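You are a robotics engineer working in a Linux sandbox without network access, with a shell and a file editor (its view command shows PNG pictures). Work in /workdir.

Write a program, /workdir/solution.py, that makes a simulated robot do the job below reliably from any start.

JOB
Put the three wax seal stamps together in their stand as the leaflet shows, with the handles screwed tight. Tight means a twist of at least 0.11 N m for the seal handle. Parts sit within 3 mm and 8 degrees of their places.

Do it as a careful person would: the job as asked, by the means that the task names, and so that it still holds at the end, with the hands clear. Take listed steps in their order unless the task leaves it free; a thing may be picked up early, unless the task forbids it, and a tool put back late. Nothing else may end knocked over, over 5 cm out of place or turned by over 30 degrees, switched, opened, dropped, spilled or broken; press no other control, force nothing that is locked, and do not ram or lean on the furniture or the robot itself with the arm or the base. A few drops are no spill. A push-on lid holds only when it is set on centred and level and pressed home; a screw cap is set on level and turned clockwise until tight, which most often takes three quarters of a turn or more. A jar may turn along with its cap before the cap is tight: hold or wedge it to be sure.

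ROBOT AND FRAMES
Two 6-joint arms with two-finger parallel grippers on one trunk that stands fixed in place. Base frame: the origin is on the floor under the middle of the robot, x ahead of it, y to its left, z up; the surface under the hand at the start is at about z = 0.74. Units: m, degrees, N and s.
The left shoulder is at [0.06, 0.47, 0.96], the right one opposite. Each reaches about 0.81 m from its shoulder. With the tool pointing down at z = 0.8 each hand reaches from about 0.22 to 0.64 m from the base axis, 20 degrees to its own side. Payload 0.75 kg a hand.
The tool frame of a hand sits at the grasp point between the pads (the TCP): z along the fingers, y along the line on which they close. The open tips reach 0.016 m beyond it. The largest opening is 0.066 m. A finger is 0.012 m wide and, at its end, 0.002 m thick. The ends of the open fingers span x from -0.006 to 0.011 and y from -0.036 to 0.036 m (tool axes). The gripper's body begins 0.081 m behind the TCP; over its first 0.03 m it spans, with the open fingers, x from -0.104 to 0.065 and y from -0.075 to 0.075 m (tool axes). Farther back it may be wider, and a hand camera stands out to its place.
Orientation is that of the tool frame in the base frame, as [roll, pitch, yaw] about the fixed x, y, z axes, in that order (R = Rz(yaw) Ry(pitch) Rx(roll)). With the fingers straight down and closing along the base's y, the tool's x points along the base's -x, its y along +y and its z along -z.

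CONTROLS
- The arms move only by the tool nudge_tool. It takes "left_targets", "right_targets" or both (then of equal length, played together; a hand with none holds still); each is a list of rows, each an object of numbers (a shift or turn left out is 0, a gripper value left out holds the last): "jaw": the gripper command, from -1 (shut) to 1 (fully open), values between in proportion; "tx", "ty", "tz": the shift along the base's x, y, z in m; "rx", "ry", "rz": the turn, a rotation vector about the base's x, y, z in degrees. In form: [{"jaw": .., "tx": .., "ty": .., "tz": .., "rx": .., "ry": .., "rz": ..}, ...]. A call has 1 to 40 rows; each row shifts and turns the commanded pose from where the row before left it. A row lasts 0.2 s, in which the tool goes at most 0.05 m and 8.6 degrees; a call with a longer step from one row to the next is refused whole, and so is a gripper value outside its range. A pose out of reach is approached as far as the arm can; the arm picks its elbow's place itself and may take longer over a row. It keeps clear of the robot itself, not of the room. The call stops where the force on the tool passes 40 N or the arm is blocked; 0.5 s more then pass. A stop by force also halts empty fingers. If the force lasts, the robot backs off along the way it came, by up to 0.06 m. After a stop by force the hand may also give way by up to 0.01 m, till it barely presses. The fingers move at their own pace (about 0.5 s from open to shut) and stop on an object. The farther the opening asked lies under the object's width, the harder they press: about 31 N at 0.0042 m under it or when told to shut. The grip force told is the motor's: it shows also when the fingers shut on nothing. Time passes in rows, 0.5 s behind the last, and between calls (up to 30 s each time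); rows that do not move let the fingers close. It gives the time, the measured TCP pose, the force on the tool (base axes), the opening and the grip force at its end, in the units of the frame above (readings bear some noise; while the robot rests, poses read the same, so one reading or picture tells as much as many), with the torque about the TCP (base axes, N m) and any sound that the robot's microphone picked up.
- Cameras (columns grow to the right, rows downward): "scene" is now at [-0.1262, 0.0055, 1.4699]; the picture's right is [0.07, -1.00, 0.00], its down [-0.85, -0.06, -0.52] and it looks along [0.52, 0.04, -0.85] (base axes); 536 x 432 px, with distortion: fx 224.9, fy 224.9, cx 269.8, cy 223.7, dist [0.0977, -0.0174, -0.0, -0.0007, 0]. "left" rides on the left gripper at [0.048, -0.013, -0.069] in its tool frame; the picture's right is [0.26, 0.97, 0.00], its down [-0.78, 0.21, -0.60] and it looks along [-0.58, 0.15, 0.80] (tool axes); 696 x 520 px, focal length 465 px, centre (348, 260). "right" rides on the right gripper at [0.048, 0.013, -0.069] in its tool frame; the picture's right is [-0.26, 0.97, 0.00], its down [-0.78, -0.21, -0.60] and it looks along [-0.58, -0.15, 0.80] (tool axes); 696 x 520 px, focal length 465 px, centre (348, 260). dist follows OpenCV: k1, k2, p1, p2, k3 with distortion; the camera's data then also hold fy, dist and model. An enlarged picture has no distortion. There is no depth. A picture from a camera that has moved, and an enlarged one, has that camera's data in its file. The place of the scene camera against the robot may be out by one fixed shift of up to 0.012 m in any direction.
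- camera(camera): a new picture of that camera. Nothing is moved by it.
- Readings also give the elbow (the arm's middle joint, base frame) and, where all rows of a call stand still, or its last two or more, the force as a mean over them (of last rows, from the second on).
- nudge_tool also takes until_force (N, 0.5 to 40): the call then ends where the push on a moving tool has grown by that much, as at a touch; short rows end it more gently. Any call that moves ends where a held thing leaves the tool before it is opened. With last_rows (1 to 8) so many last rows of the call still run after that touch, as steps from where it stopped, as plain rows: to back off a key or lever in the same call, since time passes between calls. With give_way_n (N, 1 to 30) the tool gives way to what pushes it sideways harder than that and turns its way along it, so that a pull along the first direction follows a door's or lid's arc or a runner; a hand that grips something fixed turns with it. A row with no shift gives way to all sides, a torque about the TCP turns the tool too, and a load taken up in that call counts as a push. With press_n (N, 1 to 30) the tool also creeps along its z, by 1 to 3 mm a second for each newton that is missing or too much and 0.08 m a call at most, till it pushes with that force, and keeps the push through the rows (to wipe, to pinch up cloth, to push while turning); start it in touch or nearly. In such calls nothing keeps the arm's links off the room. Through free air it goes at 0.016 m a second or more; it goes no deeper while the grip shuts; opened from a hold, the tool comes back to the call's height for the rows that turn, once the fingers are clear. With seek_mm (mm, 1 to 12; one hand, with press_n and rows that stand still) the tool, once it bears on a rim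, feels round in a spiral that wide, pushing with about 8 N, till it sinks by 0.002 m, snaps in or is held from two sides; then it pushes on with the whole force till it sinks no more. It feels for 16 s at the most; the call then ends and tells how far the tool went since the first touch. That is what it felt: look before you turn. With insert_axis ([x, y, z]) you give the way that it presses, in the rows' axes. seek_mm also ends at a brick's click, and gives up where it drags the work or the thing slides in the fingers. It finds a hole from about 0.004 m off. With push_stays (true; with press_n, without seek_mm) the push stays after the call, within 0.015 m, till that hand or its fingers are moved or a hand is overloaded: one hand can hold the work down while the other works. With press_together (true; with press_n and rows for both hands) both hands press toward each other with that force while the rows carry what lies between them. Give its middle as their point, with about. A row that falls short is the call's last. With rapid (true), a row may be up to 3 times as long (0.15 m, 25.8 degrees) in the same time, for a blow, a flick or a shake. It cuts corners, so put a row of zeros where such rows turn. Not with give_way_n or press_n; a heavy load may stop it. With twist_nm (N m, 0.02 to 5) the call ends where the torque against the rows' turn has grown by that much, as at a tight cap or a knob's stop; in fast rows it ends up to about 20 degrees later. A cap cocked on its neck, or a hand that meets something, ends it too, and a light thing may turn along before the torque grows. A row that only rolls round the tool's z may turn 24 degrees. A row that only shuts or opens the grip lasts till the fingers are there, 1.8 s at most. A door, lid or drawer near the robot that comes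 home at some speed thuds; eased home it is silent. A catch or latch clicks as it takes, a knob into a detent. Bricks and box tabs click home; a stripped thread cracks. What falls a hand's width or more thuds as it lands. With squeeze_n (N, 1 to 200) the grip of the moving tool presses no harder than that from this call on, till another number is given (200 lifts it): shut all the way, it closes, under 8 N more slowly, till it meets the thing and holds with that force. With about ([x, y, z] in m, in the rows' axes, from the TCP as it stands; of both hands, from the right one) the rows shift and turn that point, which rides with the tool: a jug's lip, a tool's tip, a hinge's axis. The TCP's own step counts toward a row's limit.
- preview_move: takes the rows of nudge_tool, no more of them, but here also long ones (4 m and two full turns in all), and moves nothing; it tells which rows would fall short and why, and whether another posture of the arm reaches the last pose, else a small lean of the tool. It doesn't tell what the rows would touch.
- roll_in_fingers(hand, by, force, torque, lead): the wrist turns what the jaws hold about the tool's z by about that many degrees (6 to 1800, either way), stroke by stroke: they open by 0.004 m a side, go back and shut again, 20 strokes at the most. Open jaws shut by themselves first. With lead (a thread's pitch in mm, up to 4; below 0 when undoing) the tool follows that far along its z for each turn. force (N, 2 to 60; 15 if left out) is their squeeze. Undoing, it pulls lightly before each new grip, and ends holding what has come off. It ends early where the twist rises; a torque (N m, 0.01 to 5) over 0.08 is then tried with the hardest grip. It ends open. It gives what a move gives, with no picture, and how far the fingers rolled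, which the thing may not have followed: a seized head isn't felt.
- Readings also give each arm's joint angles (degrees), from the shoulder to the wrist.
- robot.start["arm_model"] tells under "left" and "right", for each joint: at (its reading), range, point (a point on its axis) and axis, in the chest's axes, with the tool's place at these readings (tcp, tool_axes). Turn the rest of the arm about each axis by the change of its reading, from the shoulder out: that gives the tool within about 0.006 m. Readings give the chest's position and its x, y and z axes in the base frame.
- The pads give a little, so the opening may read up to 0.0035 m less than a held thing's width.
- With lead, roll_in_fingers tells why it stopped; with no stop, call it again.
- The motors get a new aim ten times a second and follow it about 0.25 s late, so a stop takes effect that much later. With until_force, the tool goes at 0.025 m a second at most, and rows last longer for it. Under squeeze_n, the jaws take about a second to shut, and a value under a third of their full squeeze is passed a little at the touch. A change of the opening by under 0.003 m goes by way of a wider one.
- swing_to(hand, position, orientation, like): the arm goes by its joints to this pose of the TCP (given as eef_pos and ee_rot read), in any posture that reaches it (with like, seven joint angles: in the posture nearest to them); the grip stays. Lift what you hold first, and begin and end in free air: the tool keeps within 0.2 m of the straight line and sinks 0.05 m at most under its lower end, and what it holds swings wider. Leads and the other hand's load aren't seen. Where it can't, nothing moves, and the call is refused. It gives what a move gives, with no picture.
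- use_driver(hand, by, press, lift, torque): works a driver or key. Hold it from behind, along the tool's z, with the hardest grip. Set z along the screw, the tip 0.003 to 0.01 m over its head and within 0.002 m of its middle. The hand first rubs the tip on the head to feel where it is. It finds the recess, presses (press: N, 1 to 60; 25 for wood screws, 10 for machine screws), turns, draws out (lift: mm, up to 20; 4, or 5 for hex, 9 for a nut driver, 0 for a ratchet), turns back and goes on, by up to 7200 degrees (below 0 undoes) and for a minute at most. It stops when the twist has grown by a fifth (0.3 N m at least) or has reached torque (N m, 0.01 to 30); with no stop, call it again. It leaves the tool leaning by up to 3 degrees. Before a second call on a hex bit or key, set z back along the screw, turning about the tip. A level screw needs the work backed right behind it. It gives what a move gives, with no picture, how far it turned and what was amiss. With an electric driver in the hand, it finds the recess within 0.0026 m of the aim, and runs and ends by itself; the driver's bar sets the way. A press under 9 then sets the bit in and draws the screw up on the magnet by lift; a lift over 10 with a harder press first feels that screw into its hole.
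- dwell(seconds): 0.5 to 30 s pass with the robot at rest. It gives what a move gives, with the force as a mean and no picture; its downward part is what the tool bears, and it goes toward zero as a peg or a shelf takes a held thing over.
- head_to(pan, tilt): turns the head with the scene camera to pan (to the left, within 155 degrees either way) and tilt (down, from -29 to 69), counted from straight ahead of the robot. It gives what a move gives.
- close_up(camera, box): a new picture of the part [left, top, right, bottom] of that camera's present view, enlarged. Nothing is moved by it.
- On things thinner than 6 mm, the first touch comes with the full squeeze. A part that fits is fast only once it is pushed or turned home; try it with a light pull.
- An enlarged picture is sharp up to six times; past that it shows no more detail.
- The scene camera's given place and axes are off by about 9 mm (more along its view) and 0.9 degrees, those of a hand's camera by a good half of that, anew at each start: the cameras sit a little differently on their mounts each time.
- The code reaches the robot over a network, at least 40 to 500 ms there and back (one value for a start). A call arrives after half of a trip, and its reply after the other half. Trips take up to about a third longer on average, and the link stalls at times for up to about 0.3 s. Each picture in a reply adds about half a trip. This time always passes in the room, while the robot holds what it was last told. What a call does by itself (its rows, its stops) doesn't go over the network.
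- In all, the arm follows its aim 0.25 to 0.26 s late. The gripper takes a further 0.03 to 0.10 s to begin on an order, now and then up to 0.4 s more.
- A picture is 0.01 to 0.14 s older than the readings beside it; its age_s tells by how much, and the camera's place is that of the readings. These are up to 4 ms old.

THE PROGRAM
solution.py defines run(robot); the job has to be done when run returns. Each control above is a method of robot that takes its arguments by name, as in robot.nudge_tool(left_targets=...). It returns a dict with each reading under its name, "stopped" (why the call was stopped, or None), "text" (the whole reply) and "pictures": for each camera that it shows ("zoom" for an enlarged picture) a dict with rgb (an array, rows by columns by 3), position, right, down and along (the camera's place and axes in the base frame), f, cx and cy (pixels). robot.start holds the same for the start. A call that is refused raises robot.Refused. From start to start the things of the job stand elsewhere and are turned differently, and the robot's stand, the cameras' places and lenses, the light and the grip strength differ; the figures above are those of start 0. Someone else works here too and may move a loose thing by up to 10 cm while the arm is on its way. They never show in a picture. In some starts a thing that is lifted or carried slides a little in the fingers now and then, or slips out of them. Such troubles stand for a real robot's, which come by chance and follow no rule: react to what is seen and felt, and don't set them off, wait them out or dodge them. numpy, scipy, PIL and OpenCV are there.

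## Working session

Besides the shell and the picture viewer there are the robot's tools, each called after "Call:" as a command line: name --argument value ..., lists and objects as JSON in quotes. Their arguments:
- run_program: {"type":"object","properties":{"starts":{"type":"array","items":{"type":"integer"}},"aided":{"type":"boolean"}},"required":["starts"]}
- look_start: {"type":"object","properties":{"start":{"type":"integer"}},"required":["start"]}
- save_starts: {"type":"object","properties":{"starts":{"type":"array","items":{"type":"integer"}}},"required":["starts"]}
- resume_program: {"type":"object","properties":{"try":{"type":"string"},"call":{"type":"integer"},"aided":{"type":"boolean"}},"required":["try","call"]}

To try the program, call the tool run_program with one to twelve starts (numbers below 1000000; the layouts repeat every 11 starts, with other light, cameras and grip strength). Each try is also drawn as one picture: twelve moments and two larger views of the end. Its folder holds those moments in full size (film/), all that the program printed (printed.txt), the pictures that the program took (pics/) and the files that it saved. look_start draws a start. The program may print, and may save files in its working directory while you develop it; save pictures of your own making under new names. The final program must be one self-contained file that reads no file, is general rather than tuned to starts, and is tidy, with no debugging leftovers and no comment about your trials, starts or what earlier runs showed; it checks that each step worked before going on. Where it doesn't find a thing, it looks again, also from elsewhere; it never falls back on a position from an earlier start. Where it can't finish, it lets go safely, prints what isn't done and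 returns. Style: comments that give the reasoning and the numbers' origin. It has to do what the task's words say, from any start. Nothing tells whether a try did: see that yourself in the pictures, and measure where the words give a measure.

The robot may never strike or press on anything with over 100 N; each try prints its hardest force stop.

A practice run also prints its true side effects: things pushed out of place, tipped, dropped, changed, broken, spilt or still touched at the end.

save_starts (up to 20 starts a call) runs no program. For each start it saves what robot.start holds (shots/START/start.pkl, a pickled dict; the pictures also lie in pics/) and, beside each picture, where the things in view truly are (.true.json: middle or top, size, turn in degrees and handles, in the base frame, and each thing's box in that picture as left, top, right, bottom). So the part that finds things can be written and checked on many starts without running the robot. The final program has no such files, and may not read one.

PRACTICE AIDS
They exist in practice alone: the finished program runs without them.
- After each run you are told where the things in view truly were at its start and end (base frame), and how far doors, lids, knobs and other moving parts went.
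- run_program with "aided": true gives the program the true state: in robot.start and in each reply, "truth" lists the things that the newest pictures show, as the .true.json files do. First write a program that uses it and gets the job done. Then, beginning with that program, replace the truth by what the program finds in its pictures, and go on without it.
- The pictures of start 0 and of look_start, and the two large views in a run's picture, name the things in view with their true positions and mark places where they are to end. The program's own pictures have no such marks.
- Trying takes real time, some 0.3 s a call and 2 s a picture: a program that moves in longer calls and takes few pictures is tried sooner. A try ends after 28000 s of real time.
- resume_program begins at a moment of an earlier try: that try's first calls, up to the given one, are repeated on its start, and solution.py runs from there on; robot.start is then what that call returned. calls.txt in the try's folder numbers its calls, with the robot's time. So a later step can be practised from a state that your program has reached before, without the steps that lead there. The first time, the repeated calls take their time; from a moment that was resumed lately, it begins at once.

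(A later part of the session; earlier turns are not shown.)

```bash
cd /workdir; ls; wc -l src/* exp/* tools/*; cat mk.sh
```

```text
dbg.txt
exp
mk.sh
pics
runs
shots
solution.py
src
start0
tools
  212 src/a_geom.py
  177 src/b_view.py
   94 src/c_things.py
   77 src/d_belief.py
  216 src/e_arm.py
  148 src/f_world.py
   60 exp/base.py
   47 exp/e3.py
   35 exp/e3b.py
   31 exp/e4.py
   22 exp/e5.py
   22 exp/e6.py
   22 exp/e7.py
   22 exp/e8.py
   74 exp/hook.py
   80 exp/lib6.py
   14 tools/an1.py
   26 tools/an2.py
   25 tools/an3.py
   25 tools/an4.py
   34 tools/an5.py
   21 tools/an6.py
   22 tools/dev.py
   15 tools/g1.py
   15 tools/g2.py
   17 tools/g3.py
   36 tools/g4.py
   19 tools/g5.py
   85 tools/geo.py
   22 tools/k1.py
   44 tools/k2.py
   15 tools/mont.py
 1774 total
#!/bin/bash
cat src/*.py exp/hook.py "$@" > solution.py
```

```bash
cd /workdir; cat src/a_geom.py src/b_view.py
```

```text
import itertools

import cv2
import numpy as np
from scipy.spatial.transform import Rotation

MM = 0.001
DEG = np.pi / 180
UP = np.array([0.0, 0.0, 1.0])


# ---------------------------------------------------------------- poses (4x4 matrices)

def rot(vector):
    """Rotation matrix of a rotation vector (radians)."""
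    return cv2.Rodrigues(np.asarray(vector, float))[0]


def rotvec(R):
    return Rotation.from_matrix(R[:3, :3]).as_rotvec()


def rx(a):
    c, s = np.cos(a), np.sin(a)
    return np.array([[1, 0, 0], [0, c, -s], [0, s, c]])


def ry(a):
    c, s = np.cos(a), np.sin(a)
    return np.array([[c, 0, s], [0, 1, 0], [-s, 0, c]])


def rz(a):
    c, s = np.cos(a), np.sin(a)
    return np.array([[c, -s, 0], [s, c, 0], [0, 0, 1]])


def pose(R=np.eye(3), p=(0, 0, 0)):
    T = np.eye(4)
    T[:3, :3], T[:3, 3] = R, p
    return T


def inv(T):
    return pose(T[:3, :3].T, -T[:3, :3].T @ T[:3, 3])


def apply(T, points):
    return np.asarray(points) @ T[:3, :3].T + T[:3, 3]


def shifted(T, d):
    return pose(T[:3, :3], T[:3, 3] + d)


def nudged(T, d):
    """T shifted by d[:3] and turned about its own origin by d[3:], both in the outer frame."""
    return pose(rot(d[3:]) @ T[:3, :3], T[:3, 3] + d[:3])


def change(T, T0):
    """The d for which nudged(T0, d) is T."""
    return np.r_[T[:3, 3] - T0[:3, 3], rotvec(T[:3, :3] @ T0[:3, :3].T)]


def wrap(a, period=2 * np.pi):
    return (a + period / 2) % period - period / 2


def unit(v):
    return v / (np.linalg.norm(v, axis=-1, keepdims=True) + 1e-12)


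def norm(v):
    return float(np.linalg.norm(v))


def heading(v):
    return float(np.arctan2(v[1], v[0]))


def lean_of(T):
    """Angle between a pose's z axis and the vertical."""
    return float(np.arccos(np.clip(T[2, 2], -1, 1)))


# ---------------------------------------------------------------- shapes

def circle(radius, n=32):
    a = 2 * np.pi * np.arange(n) / n
    return radius * np.c_[np.cos(a), np.sin(a)]


def rectangle(length, width):
    return np.array([[1, -1], [1, 1], [-1, 1], [-1, -1]]) * [length / 2, width / 2]


def ring(polygon, z):
    return np.c_[polygon, np.full(len(polygon), z)]


class Shape:
    """A body made of convex blocks, with lines drawn on them; it tells which edges an eye sees."""

    def __init__(self):
        self.points = np.zeros((0, 3))
        self.planes = np.zeros((0, 4))      # outward normal and offset of each face
        self.edges = np.zeros((0, 4), int)  # two points, two faces
        self.crease = np.zeros(0, bool)     # seen also where it isn't on the outline
        self.owner = np.zeros(0, int)       # the block that an edge belongs to
        self.mouth = np.zeros(0, int)       # the pocket that it lies in, or -1
        self.blocks, self.mouths = [], []

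    def _add(self, points, edges, crease, mouth=-1):
        edges = np.array(edges) + [len(self.points), len(self.points), 0, 0]
        self.points = np.vstack([self.points, points])
        self.edges = np.vstack([self.edges, edges])
        self.crease = np.r_[self.crease, crease].astype(bool)
        self.owner = np.r_[self.owner, np.full(len(edges), len(self.blocks) - 1)]
        self.mouth = np.r_[self.mouth, np.full(len(edges), mouth)]

    def block(self, rings, creases=True):
        """Adds the convex skin over rings of equally many points, given counter-clockwise from below up."""
        rings = np.array(rings)
        m, n = rings.shape[:2]
        after = np.roll(rings, -1, axis=1)
        normals = unit(np.cross(after[1:] - rings[:-1], rings[1:] - after[:-1])).reshape(-1, 3)
        ends = [sign * unit(np.cross(rings[k], after[k]).sum(0)) for k, sign in ((0, -1), (-1, 1))]
        normals = np.vstack([normals, ends])
        offsets = np.sum(normals * np.vstack([rings[:-1].reshape(-1, 3), rings[0, 0], rings[-1, 0]]), 1)
        first, bottom, top = len(self.planes), (m - 1) * n, (m - 1) * n + 1
        edges = []
        for k, i in itertools.product(range(m), range(n)):
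            edges.append((k * n + i, k * n + (i + 1) % n,
                          (k - 1) * n + i if k else bottom, k * n + i if k < m - 1 else top))
            if k < m - 1:
                edges.append((k * n + i, (k + 1) * n + i, k * n + (i - 1) % n, k * n + i))
        edges = np.array(edges)
        sharp = np.sum(normals[edges[:, 2]] * normals[edges[:, 3]], 1) < np.cos(40 * DEG)
        self.planes = np.vstack([self.planes, np.c_[normals, offsets]])
        self.blocks.append((slice(first, len(self.planes)), slice(len(self.points), len(self.points) + m * n)))
        self._add(rings.reshape(-1, 3), edges + [0, 0, first, first], sharp & creases)
        return self

    def turned(self, profile, creases=True):
        """Adds a round block from (radius, height) pairs in mm."""
        return self.block([ring(circle(r * MM), z * MM) for r, z in profile], creases)

    def _face(self, normal):
        faces = self.blocks[-1][0]
        return faces.start + int(np.argmax(self.planes[faces, :3] @ normal))

    def mark(self, loop, normal):
        """Draws a closed line on the last block's face with that normal."""
        n, face = len(loop), self._face(normal)
        self._add(loop, [(i, (i + 1) % n, face, face) for i in range(n)], np.ones(n))
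        return self

    def sink(self, mouth, throat, floor):
        """Sinks a pocket into the last block's top. Its lead-in is shaded almost like the top, so the
        mouth counts as an edge only where it hides what lies behind."""
        n, top, first = len(mouth), self._face(UP), len(self.planes)
        for upper, lower in ((mouth, throat), (throat, floor)):
            normals = unit(np.cross(np.roll(upper, -1, 0) - upper, lower - upper))
            self.planes = np.vstack([self.planes, np.c_[normals, np.sum(normals * upper, 1)]])
        self.mouths.append((mouth, throat))
        i = np.arange(n)
        lead, wall, line = first + i, first + n + i, np.c_[i, (i + 1) % n]
        self._add(mouth, np.c_[line, np.full(n, top), lead], np.zeros(n))
        self._add(throat, np.c_[line, lead, lead], np.ones(n), len(self.mouths) - 1)
        self._add(floor, np.c_[line, wall, wall], np.ones(n), len(self.mouths) - 1)
        return self

    def hides(self, points, eye, owner=None):
        """Which of the points lie behind a block, other than their own, as seen from the eye."""
        hidden = np.zeros(len(points), bool)
        for k, (faces, _) in enumerate(self.blocks):
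            normals, offsets = self.planes[faces, :3], self.planes[faces, 3]
            here = points @ normals.T - offsets + 0.05 * MM
            there = normals @ eye - offsets
            cross = here / np.where(np.abs(here - there) < 1e-12, 1e-12, here - there)
            enter = np.where(here > 0, np.where(there > 0, 2.0, cross), 0.0).max(1)
            leave = np.where((here <= 0) & (there > 0), cross, 1.0).min(1)
            hidden |= (enter < leave) & (True if owner is None else owner != k)
        return hidden

    def seen_edges(self, eye, step):
        """Points about every `step` along the edges in sight: edge numbers and fractions along them."""
        front = self.planes[:, :3] @ eye > self.planes[:, 3]
        a, b = front[self.edges[:, 2]], front[self.edges[:, 3]]
        ids = np.flatnonzero((a != b) | (a & self.crease))
        start, end = self.points[self.edges[ids, 0]], self.points[self.edges[ids, 1]]
        length = np.linalg.norm(np.cross(end - start, unit(start - eye)), axis=1) + 1e-9
        total = np.cumsum(length)
        s = np.arange(step / 2, total[-1], step)
        k = np.searchsorted(total, s)
        ids, along = ids[k], 1 - (total[k] - s) / length[k]
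        points = start[k] + along[:, None] * (end[k] - start[k])
        keep = ~self.hides(points, eye, self.owner[ids])
        for number, rims in enumerate(self.mouths):
            i = np.flatnonzero(self.mouth[ids] == number)
            for rim in rims:
                t = (rim[0, 2] - points[i, 2]) / (eye[2] - points[i, 2])
                at = (points[i] + t[:, None] * (eye - points[i]))[:, None, :2] - rim[:, :2]
                side = (np.roll(rim, -1, 0) - rim)[:, :2]
                keep[i] &= (side[:, 0] * at[..., 1] - side[:, 1] * at[..., 0] > -1e-9).all(1)
        return ids[keep], along[keep]

    def on_edges(self, ids, along):
        """The points and directions that seen_edges names."""
        start, end = self.points[self.edges[ids, 0]], self.points[self.edges[ids, 1]]
        return start + along[:, None] * (end - start), unit(end - start)


# ---------------------------------------------------------------- fitting shapes to pictures

class View:
    """One picture with its colour gradients. Poses that it is given are in the camera's frame."""

    def __init__(self, picture):
        self.rgb = np.ascontiguousarray(picture["rgb"][..., :3])
        self.height, self.width = self.rgb.shape[:2]
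        self.f = picture["f"]
        self.centre = np.array([picture["cx"], picture["cy"]]) - 0.5   # to array indices
        axes = np.array([picture["right"], picture["down"], picture["along"]]).T
        self.told = pose(Rotation.from_matrix(axes).as_matrix(), picture["position"])
        # Logarithms make an edge on the dark stand count like one on the bright board. The two
        # colour channels are blind to shadows, so they weigh more.
        r, g, b = np.moveaxis(np.log(self.rgb.astype(np.float32) + 24), 2, 0)
        self.tone = np.dstack([cv2.GaussianBlur((r + 2 * g + b) / 4, (0, 0), 1.0),
                               cv2.GaussianBlur(1.5 * (r - g), (0, 0), 1.4),
                               cv2.GaussianBlur(1.2 * ((r + g) / 2 - b), (0, 0), 1.4)])
        self.gx = cv2.Scharr(self.tone, -1, 1, 0) / 32
        self.gy = cv2.Scharr(self.tone, -1, 0, 1) / 32
        # An edge has to stand out from the grain, which the median gradient measures.
        grain = np.median(np.sqrt((self.gx[::4, ::4] ** 2 + self.gy[::4, ::4] ** 2).sum(2)))
        self.faint = max(0.008, 2.0 * float(grain))
        self.free = np.ones((self.height, self.width), np.uint8)
        self.free[:2] = self.free[-2:] = self.free[:, :2] = self.free[:, -2:] = 0
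        self._maps = {}

    def project(self, points):
        return self.centre + self.f * points[..., :2] / np.maximum(points[..., 2:], 1e-3)

    def ray(self, pixel):
        return unit(np.r_[(np.asarray(pixel) - self.centre) / self.f, 1])

    def silhouette(self, shape, T, grow=0):
        mask = np.zeros((self.height, self.width), np.uint8)
        for _, points in shape.blocks:
            points = apply(T, shape.points[points])
            if points[:, 2].min() > 2 * MM:
                hull = cv2.convexHull(np.clip(self.project(points), -3e4, 3e4).astype(np.float32))
                cv2.fillConvexPoly(mask, np.round(hull * 4).astype(np.int32), 1, shift=2)
        if grow:
            kernel = cv2.getStructuringElement(cv2.MORPH_ELLIPSE, (2 * abs(grow) + 1,) * 2)
            mask = (cv2.dilate if grow > 0 else cv2.erode)(mask, kernel)
        return mask > 0

    def is_free(self, pixels):
        u, v = np.round(pixels).astype(int).T
        inside = (u >= 0) & (u < self.width) & (v >= 0) & (v < self.height)
        return inside & (self.free[v.clip(0, self.height - 1), u.clip(0, self.width - 1)] > 0)

    def outline(self, shape, T, others=(), spacing=3.0, clip=True):
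        """The shape's edges in sight: points in space, pixels, and the edges' normals in the picture."""
        eye = inv(T)[:3, 3]
        ids, along = shape.seen_edges(eye, spacing * max(norm(eye), 0.08) / self.f)
        points, tangents = shape.on_edges(ids, along)
        points, tangents = apply(T, points), tangents @ T[:3, :3].T
        pixels = self.project(points)
        keep = np.flatnonzero((points[:, 2] > 0.015) & (self.is_free(pixels) if clip else True))
        for other, where in others:
            back = inv(where)
            keep = keep[~other.hides(apply(back, points[keep]), back[:3, 3])]
        points, pixels = points[keep], pixels[keep]
        way = unit(self.project(points + 1e-4 * tangents[keep]) - pixels)
        self.sampled = ids[keep], along[keep]
        return points, pixels, np.c_[way[:, 1], -way[:, 0]]

    def find_edges(self, pixels, normals, reach):
        """Along each normal: the offsets tried, and the strength (0 to 1) of the edges found at them."""
        s = np.arange(-np.ceil(reach) - 1, np.ceil(reach) + 1.1, 0.5 if reach < 6 else 1.0)
        at = (pixels[:, None] + s[:, None] * normals[:, None]).astype(np.float32)
        gx, gy = (cv2.remap(g, at, None, cv2.INTER_LINEAR) for g in (self.gx, self.gy))
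        nx, ny = normals[:, 0, None, None], normals[:, 1, None, None]
        across = np.linalg.norm(nx * gx + ny * gy, axis=2)
        clean = np.maximum(across - 1.5 * np.linalg.norm(ny * gx - nx * gy, axis=2), 0)[:, 1:-1]
        before, here, after = across[:, :-2], across[:, 1:-1], across[:, 2:]
        peak = (here > before) & (here >= after) & (cv2.remap(self.free, at, None, cv2.INTER_NEAREST)[:, 1:-1] > 0)
        bend = np.minimum(before - 2 * here + after, -1e-9)
        offsets = s[1:-1] + (s[1] - s[0]) * np.clip(0.5 * (before - after) / bend, -0.5, 0.5)
        return offsets, np.where(peak, clean ** 2 / (clean ** 2 + self.faint ** 2) * (1 + clean / (clean + 0.05)) / 2, 0)

    def match(self, pixels, normals, reach):
        """For each point the offset of its likeliest edge, and a weight that fades with that offset."""
        offsets, strength = self.find_edges(pixels, normals, 2 * reach)
        worth = strength * np.exp(-0.5 * (offsets / reach) ** 2)
        best = np.arange(len(pixels)), worth.argmax(1)
        return offsets[best], worth[best]

    def jacobian(self, points, normals, origin):
        """Pixels that edge points move along their normals, by shift and by turn about the origin."""
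        z = points[:, 2:]
        by_shift = self.f / z * np.c_[normals, -np.sum(normals * points[:, :2], 1, keepdims=True) / z]
        return np.c_[by_shift, np.cross(points - origin, by_shift)]

    def edge_maps(self, blur):
        """For twelve directions, how well each pixel passes for an edge with that normal."""
        if blur not in self._maps:
            xx, xy, yy = (self.gx ** 2).sum(2), (self.gx * self.gy).sum(2), (self.gy ** 2).sum(2)
            kernel = cv2.getStructuringElement(cv2.MORPH_ELLIPSE, (2 * blur + 1,) * 2)
            maps = []
            for a in np.arange(12) * np.pi / 12:
                across = np.maximum(np.cos(a) ** 2 * xx + np.sin(2 * a) * xy + np.sin(a) ** 2 * yy, 0)
                clean = np.maximum(np.sqrt(across) - 1.5 * np.sqrt(np.maximum(xx + yy - across, 0)), 0)
                clean = (clean ** 2 / (clean ** 2 + (1.5 * self.faint) ** 2)).astype(np.float32)
                wide = (cv2.dilate(clean, kernel) + cv2.GaussianBlur(clean, (0, 0), 0.7)) / 2
                maps.append(np.where(self.free > 0, 255 * wide, UNSEEN).astype(np.uint8))
            self._maps[blur] = np.pad(maps, ((0, 0), (BORDER, BORDER), (BORDER, BORDER)), constant_values=UNSEEN)
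        return self._maps[blur]

    def slide(self, shape, T, reach, others=(), blur=2, most=160):
        """Slides the shape's outline over the picture by up to `reach` pixels: best score, and its pose."""
        points, pixels, normals = self.outline(shape, T, others, clip=False)
        reach = int(min(reach, BORDER // 2))
        near = (np.abs(pixels - [self.width / 2, self.height / 2])
                < np.array([self.width, self.height]) / 2 + reach - 2).all(1)
        if near.sum() < 8:
            return 0.0, T
        take = np.flatnonzero(near)
        take = take[np.linspace(0, len(take) - 1, min(most, len(take))).astype(int)]
        maps = self.edge_maps(blur)
        bins = np.round(np.arctan2(normals[take, 1], normals[take, 0]) * 12 / np.pi).astype(int) % 12
        total = np.zeros((2 * reach + 1,) * 2, np.float32)
        for k, (u, v) in zip(bins, np.round(pixels[take]).astype(int) + BORDER - reach):
            total += maps[k, v:v + 2 * reach + 1, u:u + 2 * reach + 1]
        _, score, _, best = cv2.minMaxLoc(total)
        middle = pixels[take].mean(0)
        swing = rot(np.cross(self.ray(middle), self.ray(middle + best - reach)))
        return score / 255 / len(take), pose(swing) @ T


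UNSEEN = 40   # of 255, what a hidden stretch of outline scores: about as much as chance gives one in sight
BORDER = 240  # pixels round the edge maps, for outlines that slide out of the picture


class Fit:
    """A shape's pose as fitted to edges, with what the edges tell of it and how many were found."""

    def __init__(self, T, information, support, count):
        self.T, self.information, self.support, self.count = T, information, support, count
        self.surprise = 0.0   # squared distance from the expected pose, in standard deviations


def fit_pose(sights, T, prior, reaches=(6, 4, 3, 2, 1.5, 1.2, 1.2), others=(), expected=None):
    """Pulls shapes that share one pose onto the edges of views from one place; `sights` pairs them.

    `prior` is the information (6x6) that holds the pose near `expected`; `reaches` are in pixels.
    """
    expected = T if expected is None else expected
    information, support, count = np.zeros((6, 6)), 0.0, 0
    for reach in reaches:
        rows = []
        for view, shape in sights:
            points, pixels, normals = view.outline(shape, T, others)
            if len(points) >= 8:
                offsets, weights = view.match(pixels, normals, reach)
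                # Neighbouring points err alike, and bevels blur an edge by about 0.1 mm: a point
                # is worth much less than its own sharpness suggests.
                error = np.hypot(0.35, 0.1 * MM * view.f / points[:, 2]) * 4 * max(1, reach / 2)
                rows.append(np.c_[view.jacobian(points, normals, T[:3, 3]), offsets, weights, error])
        if not rows:
            return Fit(T, np.zeros((6, 6)), 0.0, 0)
        rows = np.vstack(rows)
        J, offsets, weights, error = rows[:, :6], rows[:, 6], rows[:, 7], rows[:, 8]
        step = np.zeros(6)
        for _ in range(3):
            w = weights / error ** 2 / (1 + ((offsets - J @ step) / (0.6 * reach)) ** 2)
            information = J.T @ (w[:, None] * J)
            step = np.linalg.solve(information + prior, J.T @ (w * offsets) - prior @ change(T, expected))
        T = nudged(T, step)
        support, count = float(np.mean(weights)), len(weights)
    return Fit(T, information, support, count)


def spread(shift, turn):
    """Information of a pose known to within that shift and turn."""
    return np.diag(1 / np.r_[np.broadcast_to(shift, 3), np.broadcast_to(turn, 3)] ** 2)
```

```bash
cd /workdir; cat src/c_things.py src/d_belief.py src/f_world.py
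```

```text
# ---------------------------------------------------------------- the things of the job
# Sizes are in mm, measured in enlarged pictures. Each thing's frame stands in the middle of its
# underside, z up its axis. The stand's x points away from its label, that is, away from the robot.

def hexagon(across_flats):
    return circle(across_flats / np.sqrt(3), 6) @ rz(np.pi / 2)[:2, :2].T


def grown(polygon, by):
    side = unit(np.roll(polygon, -1, 0) - polygon)
    after = np.c_[side[:, 1], -side[:, 0]]
    before = np.roll(after, 1, 0)
    return polygon + by * (after + before) / (1 + np.sum(after * before, 1))[:, None]


# The leaflet's three stamps, from left to right: the die's outline, the turn that repeats this
# outline, the pocket's place along the stand, and the handle's colour.
STAMPS = {
    "square": (rectangle(24, 24) * MM, 90 * DEG, 60 * MM, "red"),
    "hexagonal": (hexagon(25.6) * MM, 60 * DEG, 0.0, "teal"),
    "oblong": (rectangle(19, 34) * MM, 180 * DEG, -60 * MM, "yellow"),
}
TABLE = 0.74
BOARD_SIZE = np.array([200, 530, 9]) * MM
STAND_SIZE = np.array([64, 196, 22]) * MM
POCKET_FLOOR = 16 * MM
BOSS, STUD = 21 * MM, 42 * MM       # heights on a die: where the collar comes to rest, and the stud's tip
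COLLAR, HANDLE = 13 * MM, 72 * MM   # their lengths
HANDLE_PROFILE = [(8.75, 0), (8.75, 10.5), (7.3, 20), (13.75, 42), (13.75, 63), (13.2, 65), (8.4, 69.5), (4.6, 72)]


def stand_shape():
    # The rounded top edges show 0.9 mm below the top. A pocket is 0.6 mm wider all round than its
    # die, and has a lead-in of 1.6 mm.
    shape = Shape().block([ring(rectangle(*STAND_SIZE[:2]), z * MM) for z in (0, 21.1)])
    for outline, _, y, _ in STAMPS.values():
        wall = grown(outline, 0.6 * MM) + [0, y]
        shape.sink(ring(grown(wall, 1.6 * MM), 21.9 * MM), ring(wall, 20.3 * MM), ring(wall, POCKET_FLOOR))
    label = np.array([[-32.2, y, z] for y, z in ((40.1, 7.8), (-40.1, 7.8), (-40.1, 19), (40.1, 19))])
    return shape.mark(label * MM, np.array([-1, 0, 0]))


def die_shape(outline):
    return (Shape().block([ring(outline, z * MM) for z in (0.2, 11.8)])
            .turned([(8, 11.8), (8, 20.9)]).turned([(4, 20.9), (4, 40.3), (3.1, 42)]))


def collar_shape():
    hole = circle(4.5 * MM)
    return Shape().turned([(9, 0), (9, 13)]).mark(ring(hole, COLLAR), UP).mark(ring(hole, 0), -UP)


def handle_shape():
    return Shape().turned(HANDLE_PROFILE[:3]).turned(HANDLE_PROFILE[2:], creases=False)


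FINGERTIP = 16.8 * MM


def finger_shape(opening):
    """Both fingers in the tool frame, as far back as the hand's camera sees them."""
    shape = Shape()
    for side in (1, -1):
        rings = []
        for z, (x0, x1), (y0, y1) in ((-25 * MM, (-16.6, 16.4), (4.06, 20.4)), (FINGERTIP, (-1.7, 8.3), (0, 1.6))):
            corners = np.array([(x1, y0), (x1, y1), (x0, y1), (x0, y0)]) * MM + [0, opening / 2]
            rings.append(ring((corners * [1, side])[::side], z))
        shape.block(rings)
    real = (shape.points[shape.edges[:, :2], 2] > 0).any(1)   # the cut at the back is no edge
    shape.edges, shape.crease, shape.owner, shape.mouth = (
        a[real] for a in (shape.edges, shape.crease, shape.owner, shape.mouth))
    return shape


def box(x, y, z):
    return [ring(np.array([(x[1], y[0]), (x[1], y[1]), (x[0], y[1]), (x[0], y[0])]), level) for level in z]


def finger_mask(opening):
    """Both fingers at full length and a little too large, to keep their edges out of other things' fits."""
    shape = Shape()
    for side in (1, -1):
        for sections in (((-25, -18, 18, 3.3, 21.5), (17.6, -2.5, 9.1, -0.5, 2.4)),
                         ((-60, -30, 30, 4, 34), (-25, -18, 18, 3.3, 21.5))):
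            shape.block([box(np.array([x0, x1]) * MM, np.sort(side * (np.array([y0, y1]) * MM + opening / 2)), [z * MM])[0]
                         for z, x0, x1, y0, y1 in sections])
    return shape


SHAPES = {"stand": stand_shape(), "collar": collar_shape(), "handle": handle_shape(),
          "board": Shape().block([ring(rectangle(*BOARD_SIZE[:2]), z) for z in (0, BOARD_SIZE[2])]),
          **{name: die_shape(stamp[0]) for name, stamp in STAMPS.items()}}


# ---------------------------------------------------------------- what is known, and how well

def covariance(shift, turn, axes=np.eye(3), about=np.zeros(3)):
    """Of a pose that may be off by so much along and round those axes, which meet at `about` from its origin."""
    A = np.zeros((6, 6))
    A[:3, :3] = axes * np.broadcast_to(shift, 3)
    A[3:, 3:] = axes * np.broadcast_to(turn, 3)
    A[:3, 3:] = np.cross(about, A[3:, 3:].T).T
    return A @ A.T


class Belief:
    """A Kalman filter over named vectors and poses: the robot's own errors and the things' places.

    Every sighting ties a camera to a thing, so the arms get calibrated while they work.
    """

    def __init__(self):
        self.value, self.rows, self.P = {}, {}, np.zeros((0, 0))

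    def put(self, key, value, doubt):
        """Sets an unknown and its covariance, forgetting what was known of it."""
        if key not in self.rows:
            self.rows[key] = slice(len(self.P), len(self.P) + len(doubt))
            self.P = np.pad(self.P, (0, len(doubt)))
        self.value[key] = np.array(value, float)
        self.P[self.rows[key]] = self.P[:, self.rows[key]] = 0
        self.loosen(key, doubt)

    def loosen(self, key, doubt):
        self.P[self.rows[key], self.rows[key]] += doubt

    def fade(self, key, keep, doubt):
        """Lets a passing error decay towards zero and be replaced by a new one."""
        self.value[key] = keep * self.value[key]
        self.P[self.rows[key]] *= keep
        self.P[:, self.rows[key]] *= keep
        self.loosen(key, (1 - keep ** 2) * doubt)

    @staticmethod
    def _moved(value, d):
        return nudged(value, d) if value.ndim == 2 else value + d

    def expect(self, relation):
        """For a function from the values to a pose: that pose, its Jacobian and its covariance."""
        asked = _Asked(self.value)
        T = relation(asked)
        J = np.zeros((6, len(self.P)))
        for key in asked.keys:
            rows = self.rows[key]
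            for row, d in enumerate(1e-5 * np.eye(rows.stop - rows.start), rows.start):
                J[:, row] = change(relation({**self.value, key: self._moved(self.value[key], d)}), T) / 1e-5
        return T, J, J @ self.P @ J.T + covariance(0.03 * MM, 0.02 * DEG)

    def learn(self, relation, fit):
        """Takes in a fit that was made with the relation's expectation as its prior."""
        _, J, S = self.expect(relation)
        prior = np.linalg.inv(S)
        gain = self.P @ J.T @ prior
        for _ in range(2):   # twice, as the first errors are too large to be linear
            step = gain @ change(fit.T, relation(self.value))
            self.value = {key: self._moved(value, step[self.rows[key]]) for key, value in self.value.items()}
        self.P -= gain @ (S - np.linalg.inv(prior + fit.information)) @ gain.T
        self.P = (self.P + self.P.T) / 2


class _Asked:
    """Notes which values a relation depends on."""

    def __init__(self, values):
        self.values, self.keys = values, set()

    def __getitem__(self, key):
        self.keys.add(key)
        return self.values[key]


# ---------------------------------------------------------------- things and sightings

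class Thing:
    """Something whose pose is believed relative to its base: the table, another thing, or an arm."""

    def __init__(self, belief, kind, colour=None):
        self.belief, self.kind, self.colour = belief, kind, colour
        self.shape, self.base = SHAPES[kind], None

    def __str__(self):
        return {"handle": f"{self.colour} handle"}.get(self.kind, f"{self.kind} die" if self.kind in STAMPS else self.kind)

    def put(self, base, T, doubt):
        self.base = base
        self.belief.put(self, T, doubt)

    @property
    def local(self):
        return self.belief.value[self]

    def pose(self, values=None):
        values = values or self.belief.value
        if self.base is None:
            return shifted(values[self], UP * values["table"])
        return self.base.pose(values) @ values[self]


class Shot:
    """The pictures that one camera took from one place."""

    def __init__(self, views, camera, arm=None):
        self.views, self.camera, self.arm = views, camera, arm


class World:
    """The robot's cameras and what they have shown."""

    def __init__(self, robot):
        self.link, self.belief, self.things = Link(robot), Belief(), []
        self.arms = [Arm(self.link, self.belief, name) for name in ("left", "right")]
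        self.belief.put("table", [TABLE], np.array([[(3 * MM) ** 2]]))
        self.belief.put("scene", np.eye(4), covariance(8 * MM, 0.7 * DEG))
        for arm in self.arms:
            told = View(robot.start["pictures"][arm.name]).told
            arm.told_mount = inv(forward(arm.shoulder, arm.q)) @ told
            self.belief.put((arm.name, "mount"), arm.told_mount, covariance(5 * MM, 0.4 * DEG))

    def add(self, kind, colour=None):
        self.things.append(Thing(self.belief, kind, colour))
        return self.things[-1]

    def picture(self, camera, box=None):
        if box is None:
            return View(self.link.call("camera", camera=camera)["pictures"][camera])
        return View(self.link.call("close_up", camera=camera, box=[int(b) for b in box])["pictures"]["zoom"])

    def find_mount(self, arm):
        """Finds where the hand's camera truly sits, from its view of the fingers at two openings."""
        sights = []
        for width in (50 * MM, 14 * MM):
            Move(arm).open(width).run()
            sights.append((self.picture(arm.name), finger_shape(arm.width)))

        def relation(values):
            return inv(values[arm.name, "mount"])

        T, _, S = self.belief.expect(relation)
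        view, shape = sights[0]
        found = max((view.slide(shape, shifted(T, UP * depth * MM), 90, blur=6) for depth in range(-12, 13, 4)),
                    key=lambda found: found[0])[1]
        fit = fit_pose(sights, pose(T[:3, :3], found[:3, 3]), np.linalg.inv(S), (16, 12, 8, 6, 4, 3, 2, 1.5, 1.5),
                       expected=T)
        if fit.support > 0.4:
            self.belief.learn(relation, fit)
        return fit.support > 0.4

    def shoot(self, arm):
        """A picture from a hand's camera."""
        view = self.picture(arm.name)
        q = inverse(arm.shoulder, view.told @ inv(arm.told_mount))
        # The arm's error is taken to change once its joints have gone some 20 degrees, or 5 at the shoulder.
        gone = norm((q - arm.last_seen) / np.array([10, 10, 20, 40, 20, 40]) / DEG)
        self.belief.fade((arm.name, "wander"), np.exp(-0.03 - gone), arm.WANDER)
        arm.last_seen = q
        return Shot([view], lambda v: forward(arm.shoulder, q + arm.error(v)) @ v[arm.name, "mount"], arm)

    def relation(self, shot, thing):
        if shot.arm is not None and thing.base is shot.arm:
            return lambda values: inv(values[shot.arm.name, "mount"]) @ values[thing]
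        return lambda values: inv(shot.camera(values)) @ thing.pose(values)

    def in_front(self, shot, thing):
        """The shapes that may hide some of the thing, with their poses in the camera's frame."""
        values, view = self.belief.value, shot.views[0]
        pixels = view.project(apply(self.relation(shot, thing)(values), thing.shape.points))
        low, high = pixels.min(0), pixels.max(0)
        others = []
        for other in self.things:
            if other is not thing and other.kind != "board":
                T = self.relation(shot, other)(values)
                points = apply(T, other.shape.points)
                pixels = view.project(points)
                if points[:, 2].max() > 0 and (pixels.max(0) > low).all() and (pixels.min(0) < high).all():
                    others.append((other.shape, T))
        if shot.arm is not None:
            others.append((finger_mask(shot.arm.width), inv(values[shot.arm.name, "mount"])))
        return others

    def fit(self, shot, thing, tries=16):
        """Fits the thing to the shot, searching as widely as its place is in doubt. Nothing is learned yet."""
        T, _, S = self.belief.expect(self.relation(shot, thing))
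        view, others, prior = shot.views[-1], self.in_front(shot, thing), np.linalg.inv(S)
        points = view.outline(thing.shape, T, others, spacing=8)[0]
        if len(points) < 6:
            return Fit(T, np.zeros((6, 6)), 0.0, 0)
        middle = points.mean(0)
        H = view.jacobian(np.array([middle, middle]), np.eye(2), T[:3, 3])
        doubt = np.sqrt(np.linalg.eigvalsh(H @ S @ H.T)[-1])   # in pixels
        starts = [T]
        if doubt > 2:
            # Poses are drawn that differ in all but their place in the picture, which the slide finds.
            gain = S @ H.T @ np.linalg.inv(H @ S @ H.T + 0.01 * np.eye(2))
            draws = np.random.default_rng(0).standard_normal((tries, 6)) @ np.linalg.cholesky(S).T
            found = []
            for d in np.vstack([np.zeros(6), draws]):
                d = d - gain @ H @ d
                score, slid = view.slide(thing.shape, nudged(T, d), 3.5 * doubt + 3, others, blur=3)
                on_thing = apply(inv(T), middle)
                shift = view.project(apply(slid, on_thing)) - view.project(middle)
                found.append((score, nudged(T, d + gain @ shift), slid, on_thing))
            for _, start, slid, on_thing in sorted(found, key=lambda f: -f[0])[:3]:
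                here = apply(start, on_thing)
                starts.append(shifted(start, unit(apply(slid, on_thing)) * norm(here) - here))
        sights = [(v, thing.shape) for v in shot.views]
        fits = [fit_pose(sights, start, prior, others=others, expected=T) for start in starts]
        for fit in fits:
            fit.surprise = float(change(fit.T, T) @ prior @ change(fit.T, T))
        return max(fits, key=lambda fit: fit.support - 0.002 * fit.surprise)

    def see(self, shot, thing, least=0.3):
        """Learns from the shot where the thing is; False if it doesn't show it where it may be."""
        fit = self.fit(shot, thing)
        if fit.support < least or fit.count < 25:
            return False
        self.belief.learn(self.relation(shot, thing), fit)
        return True
```

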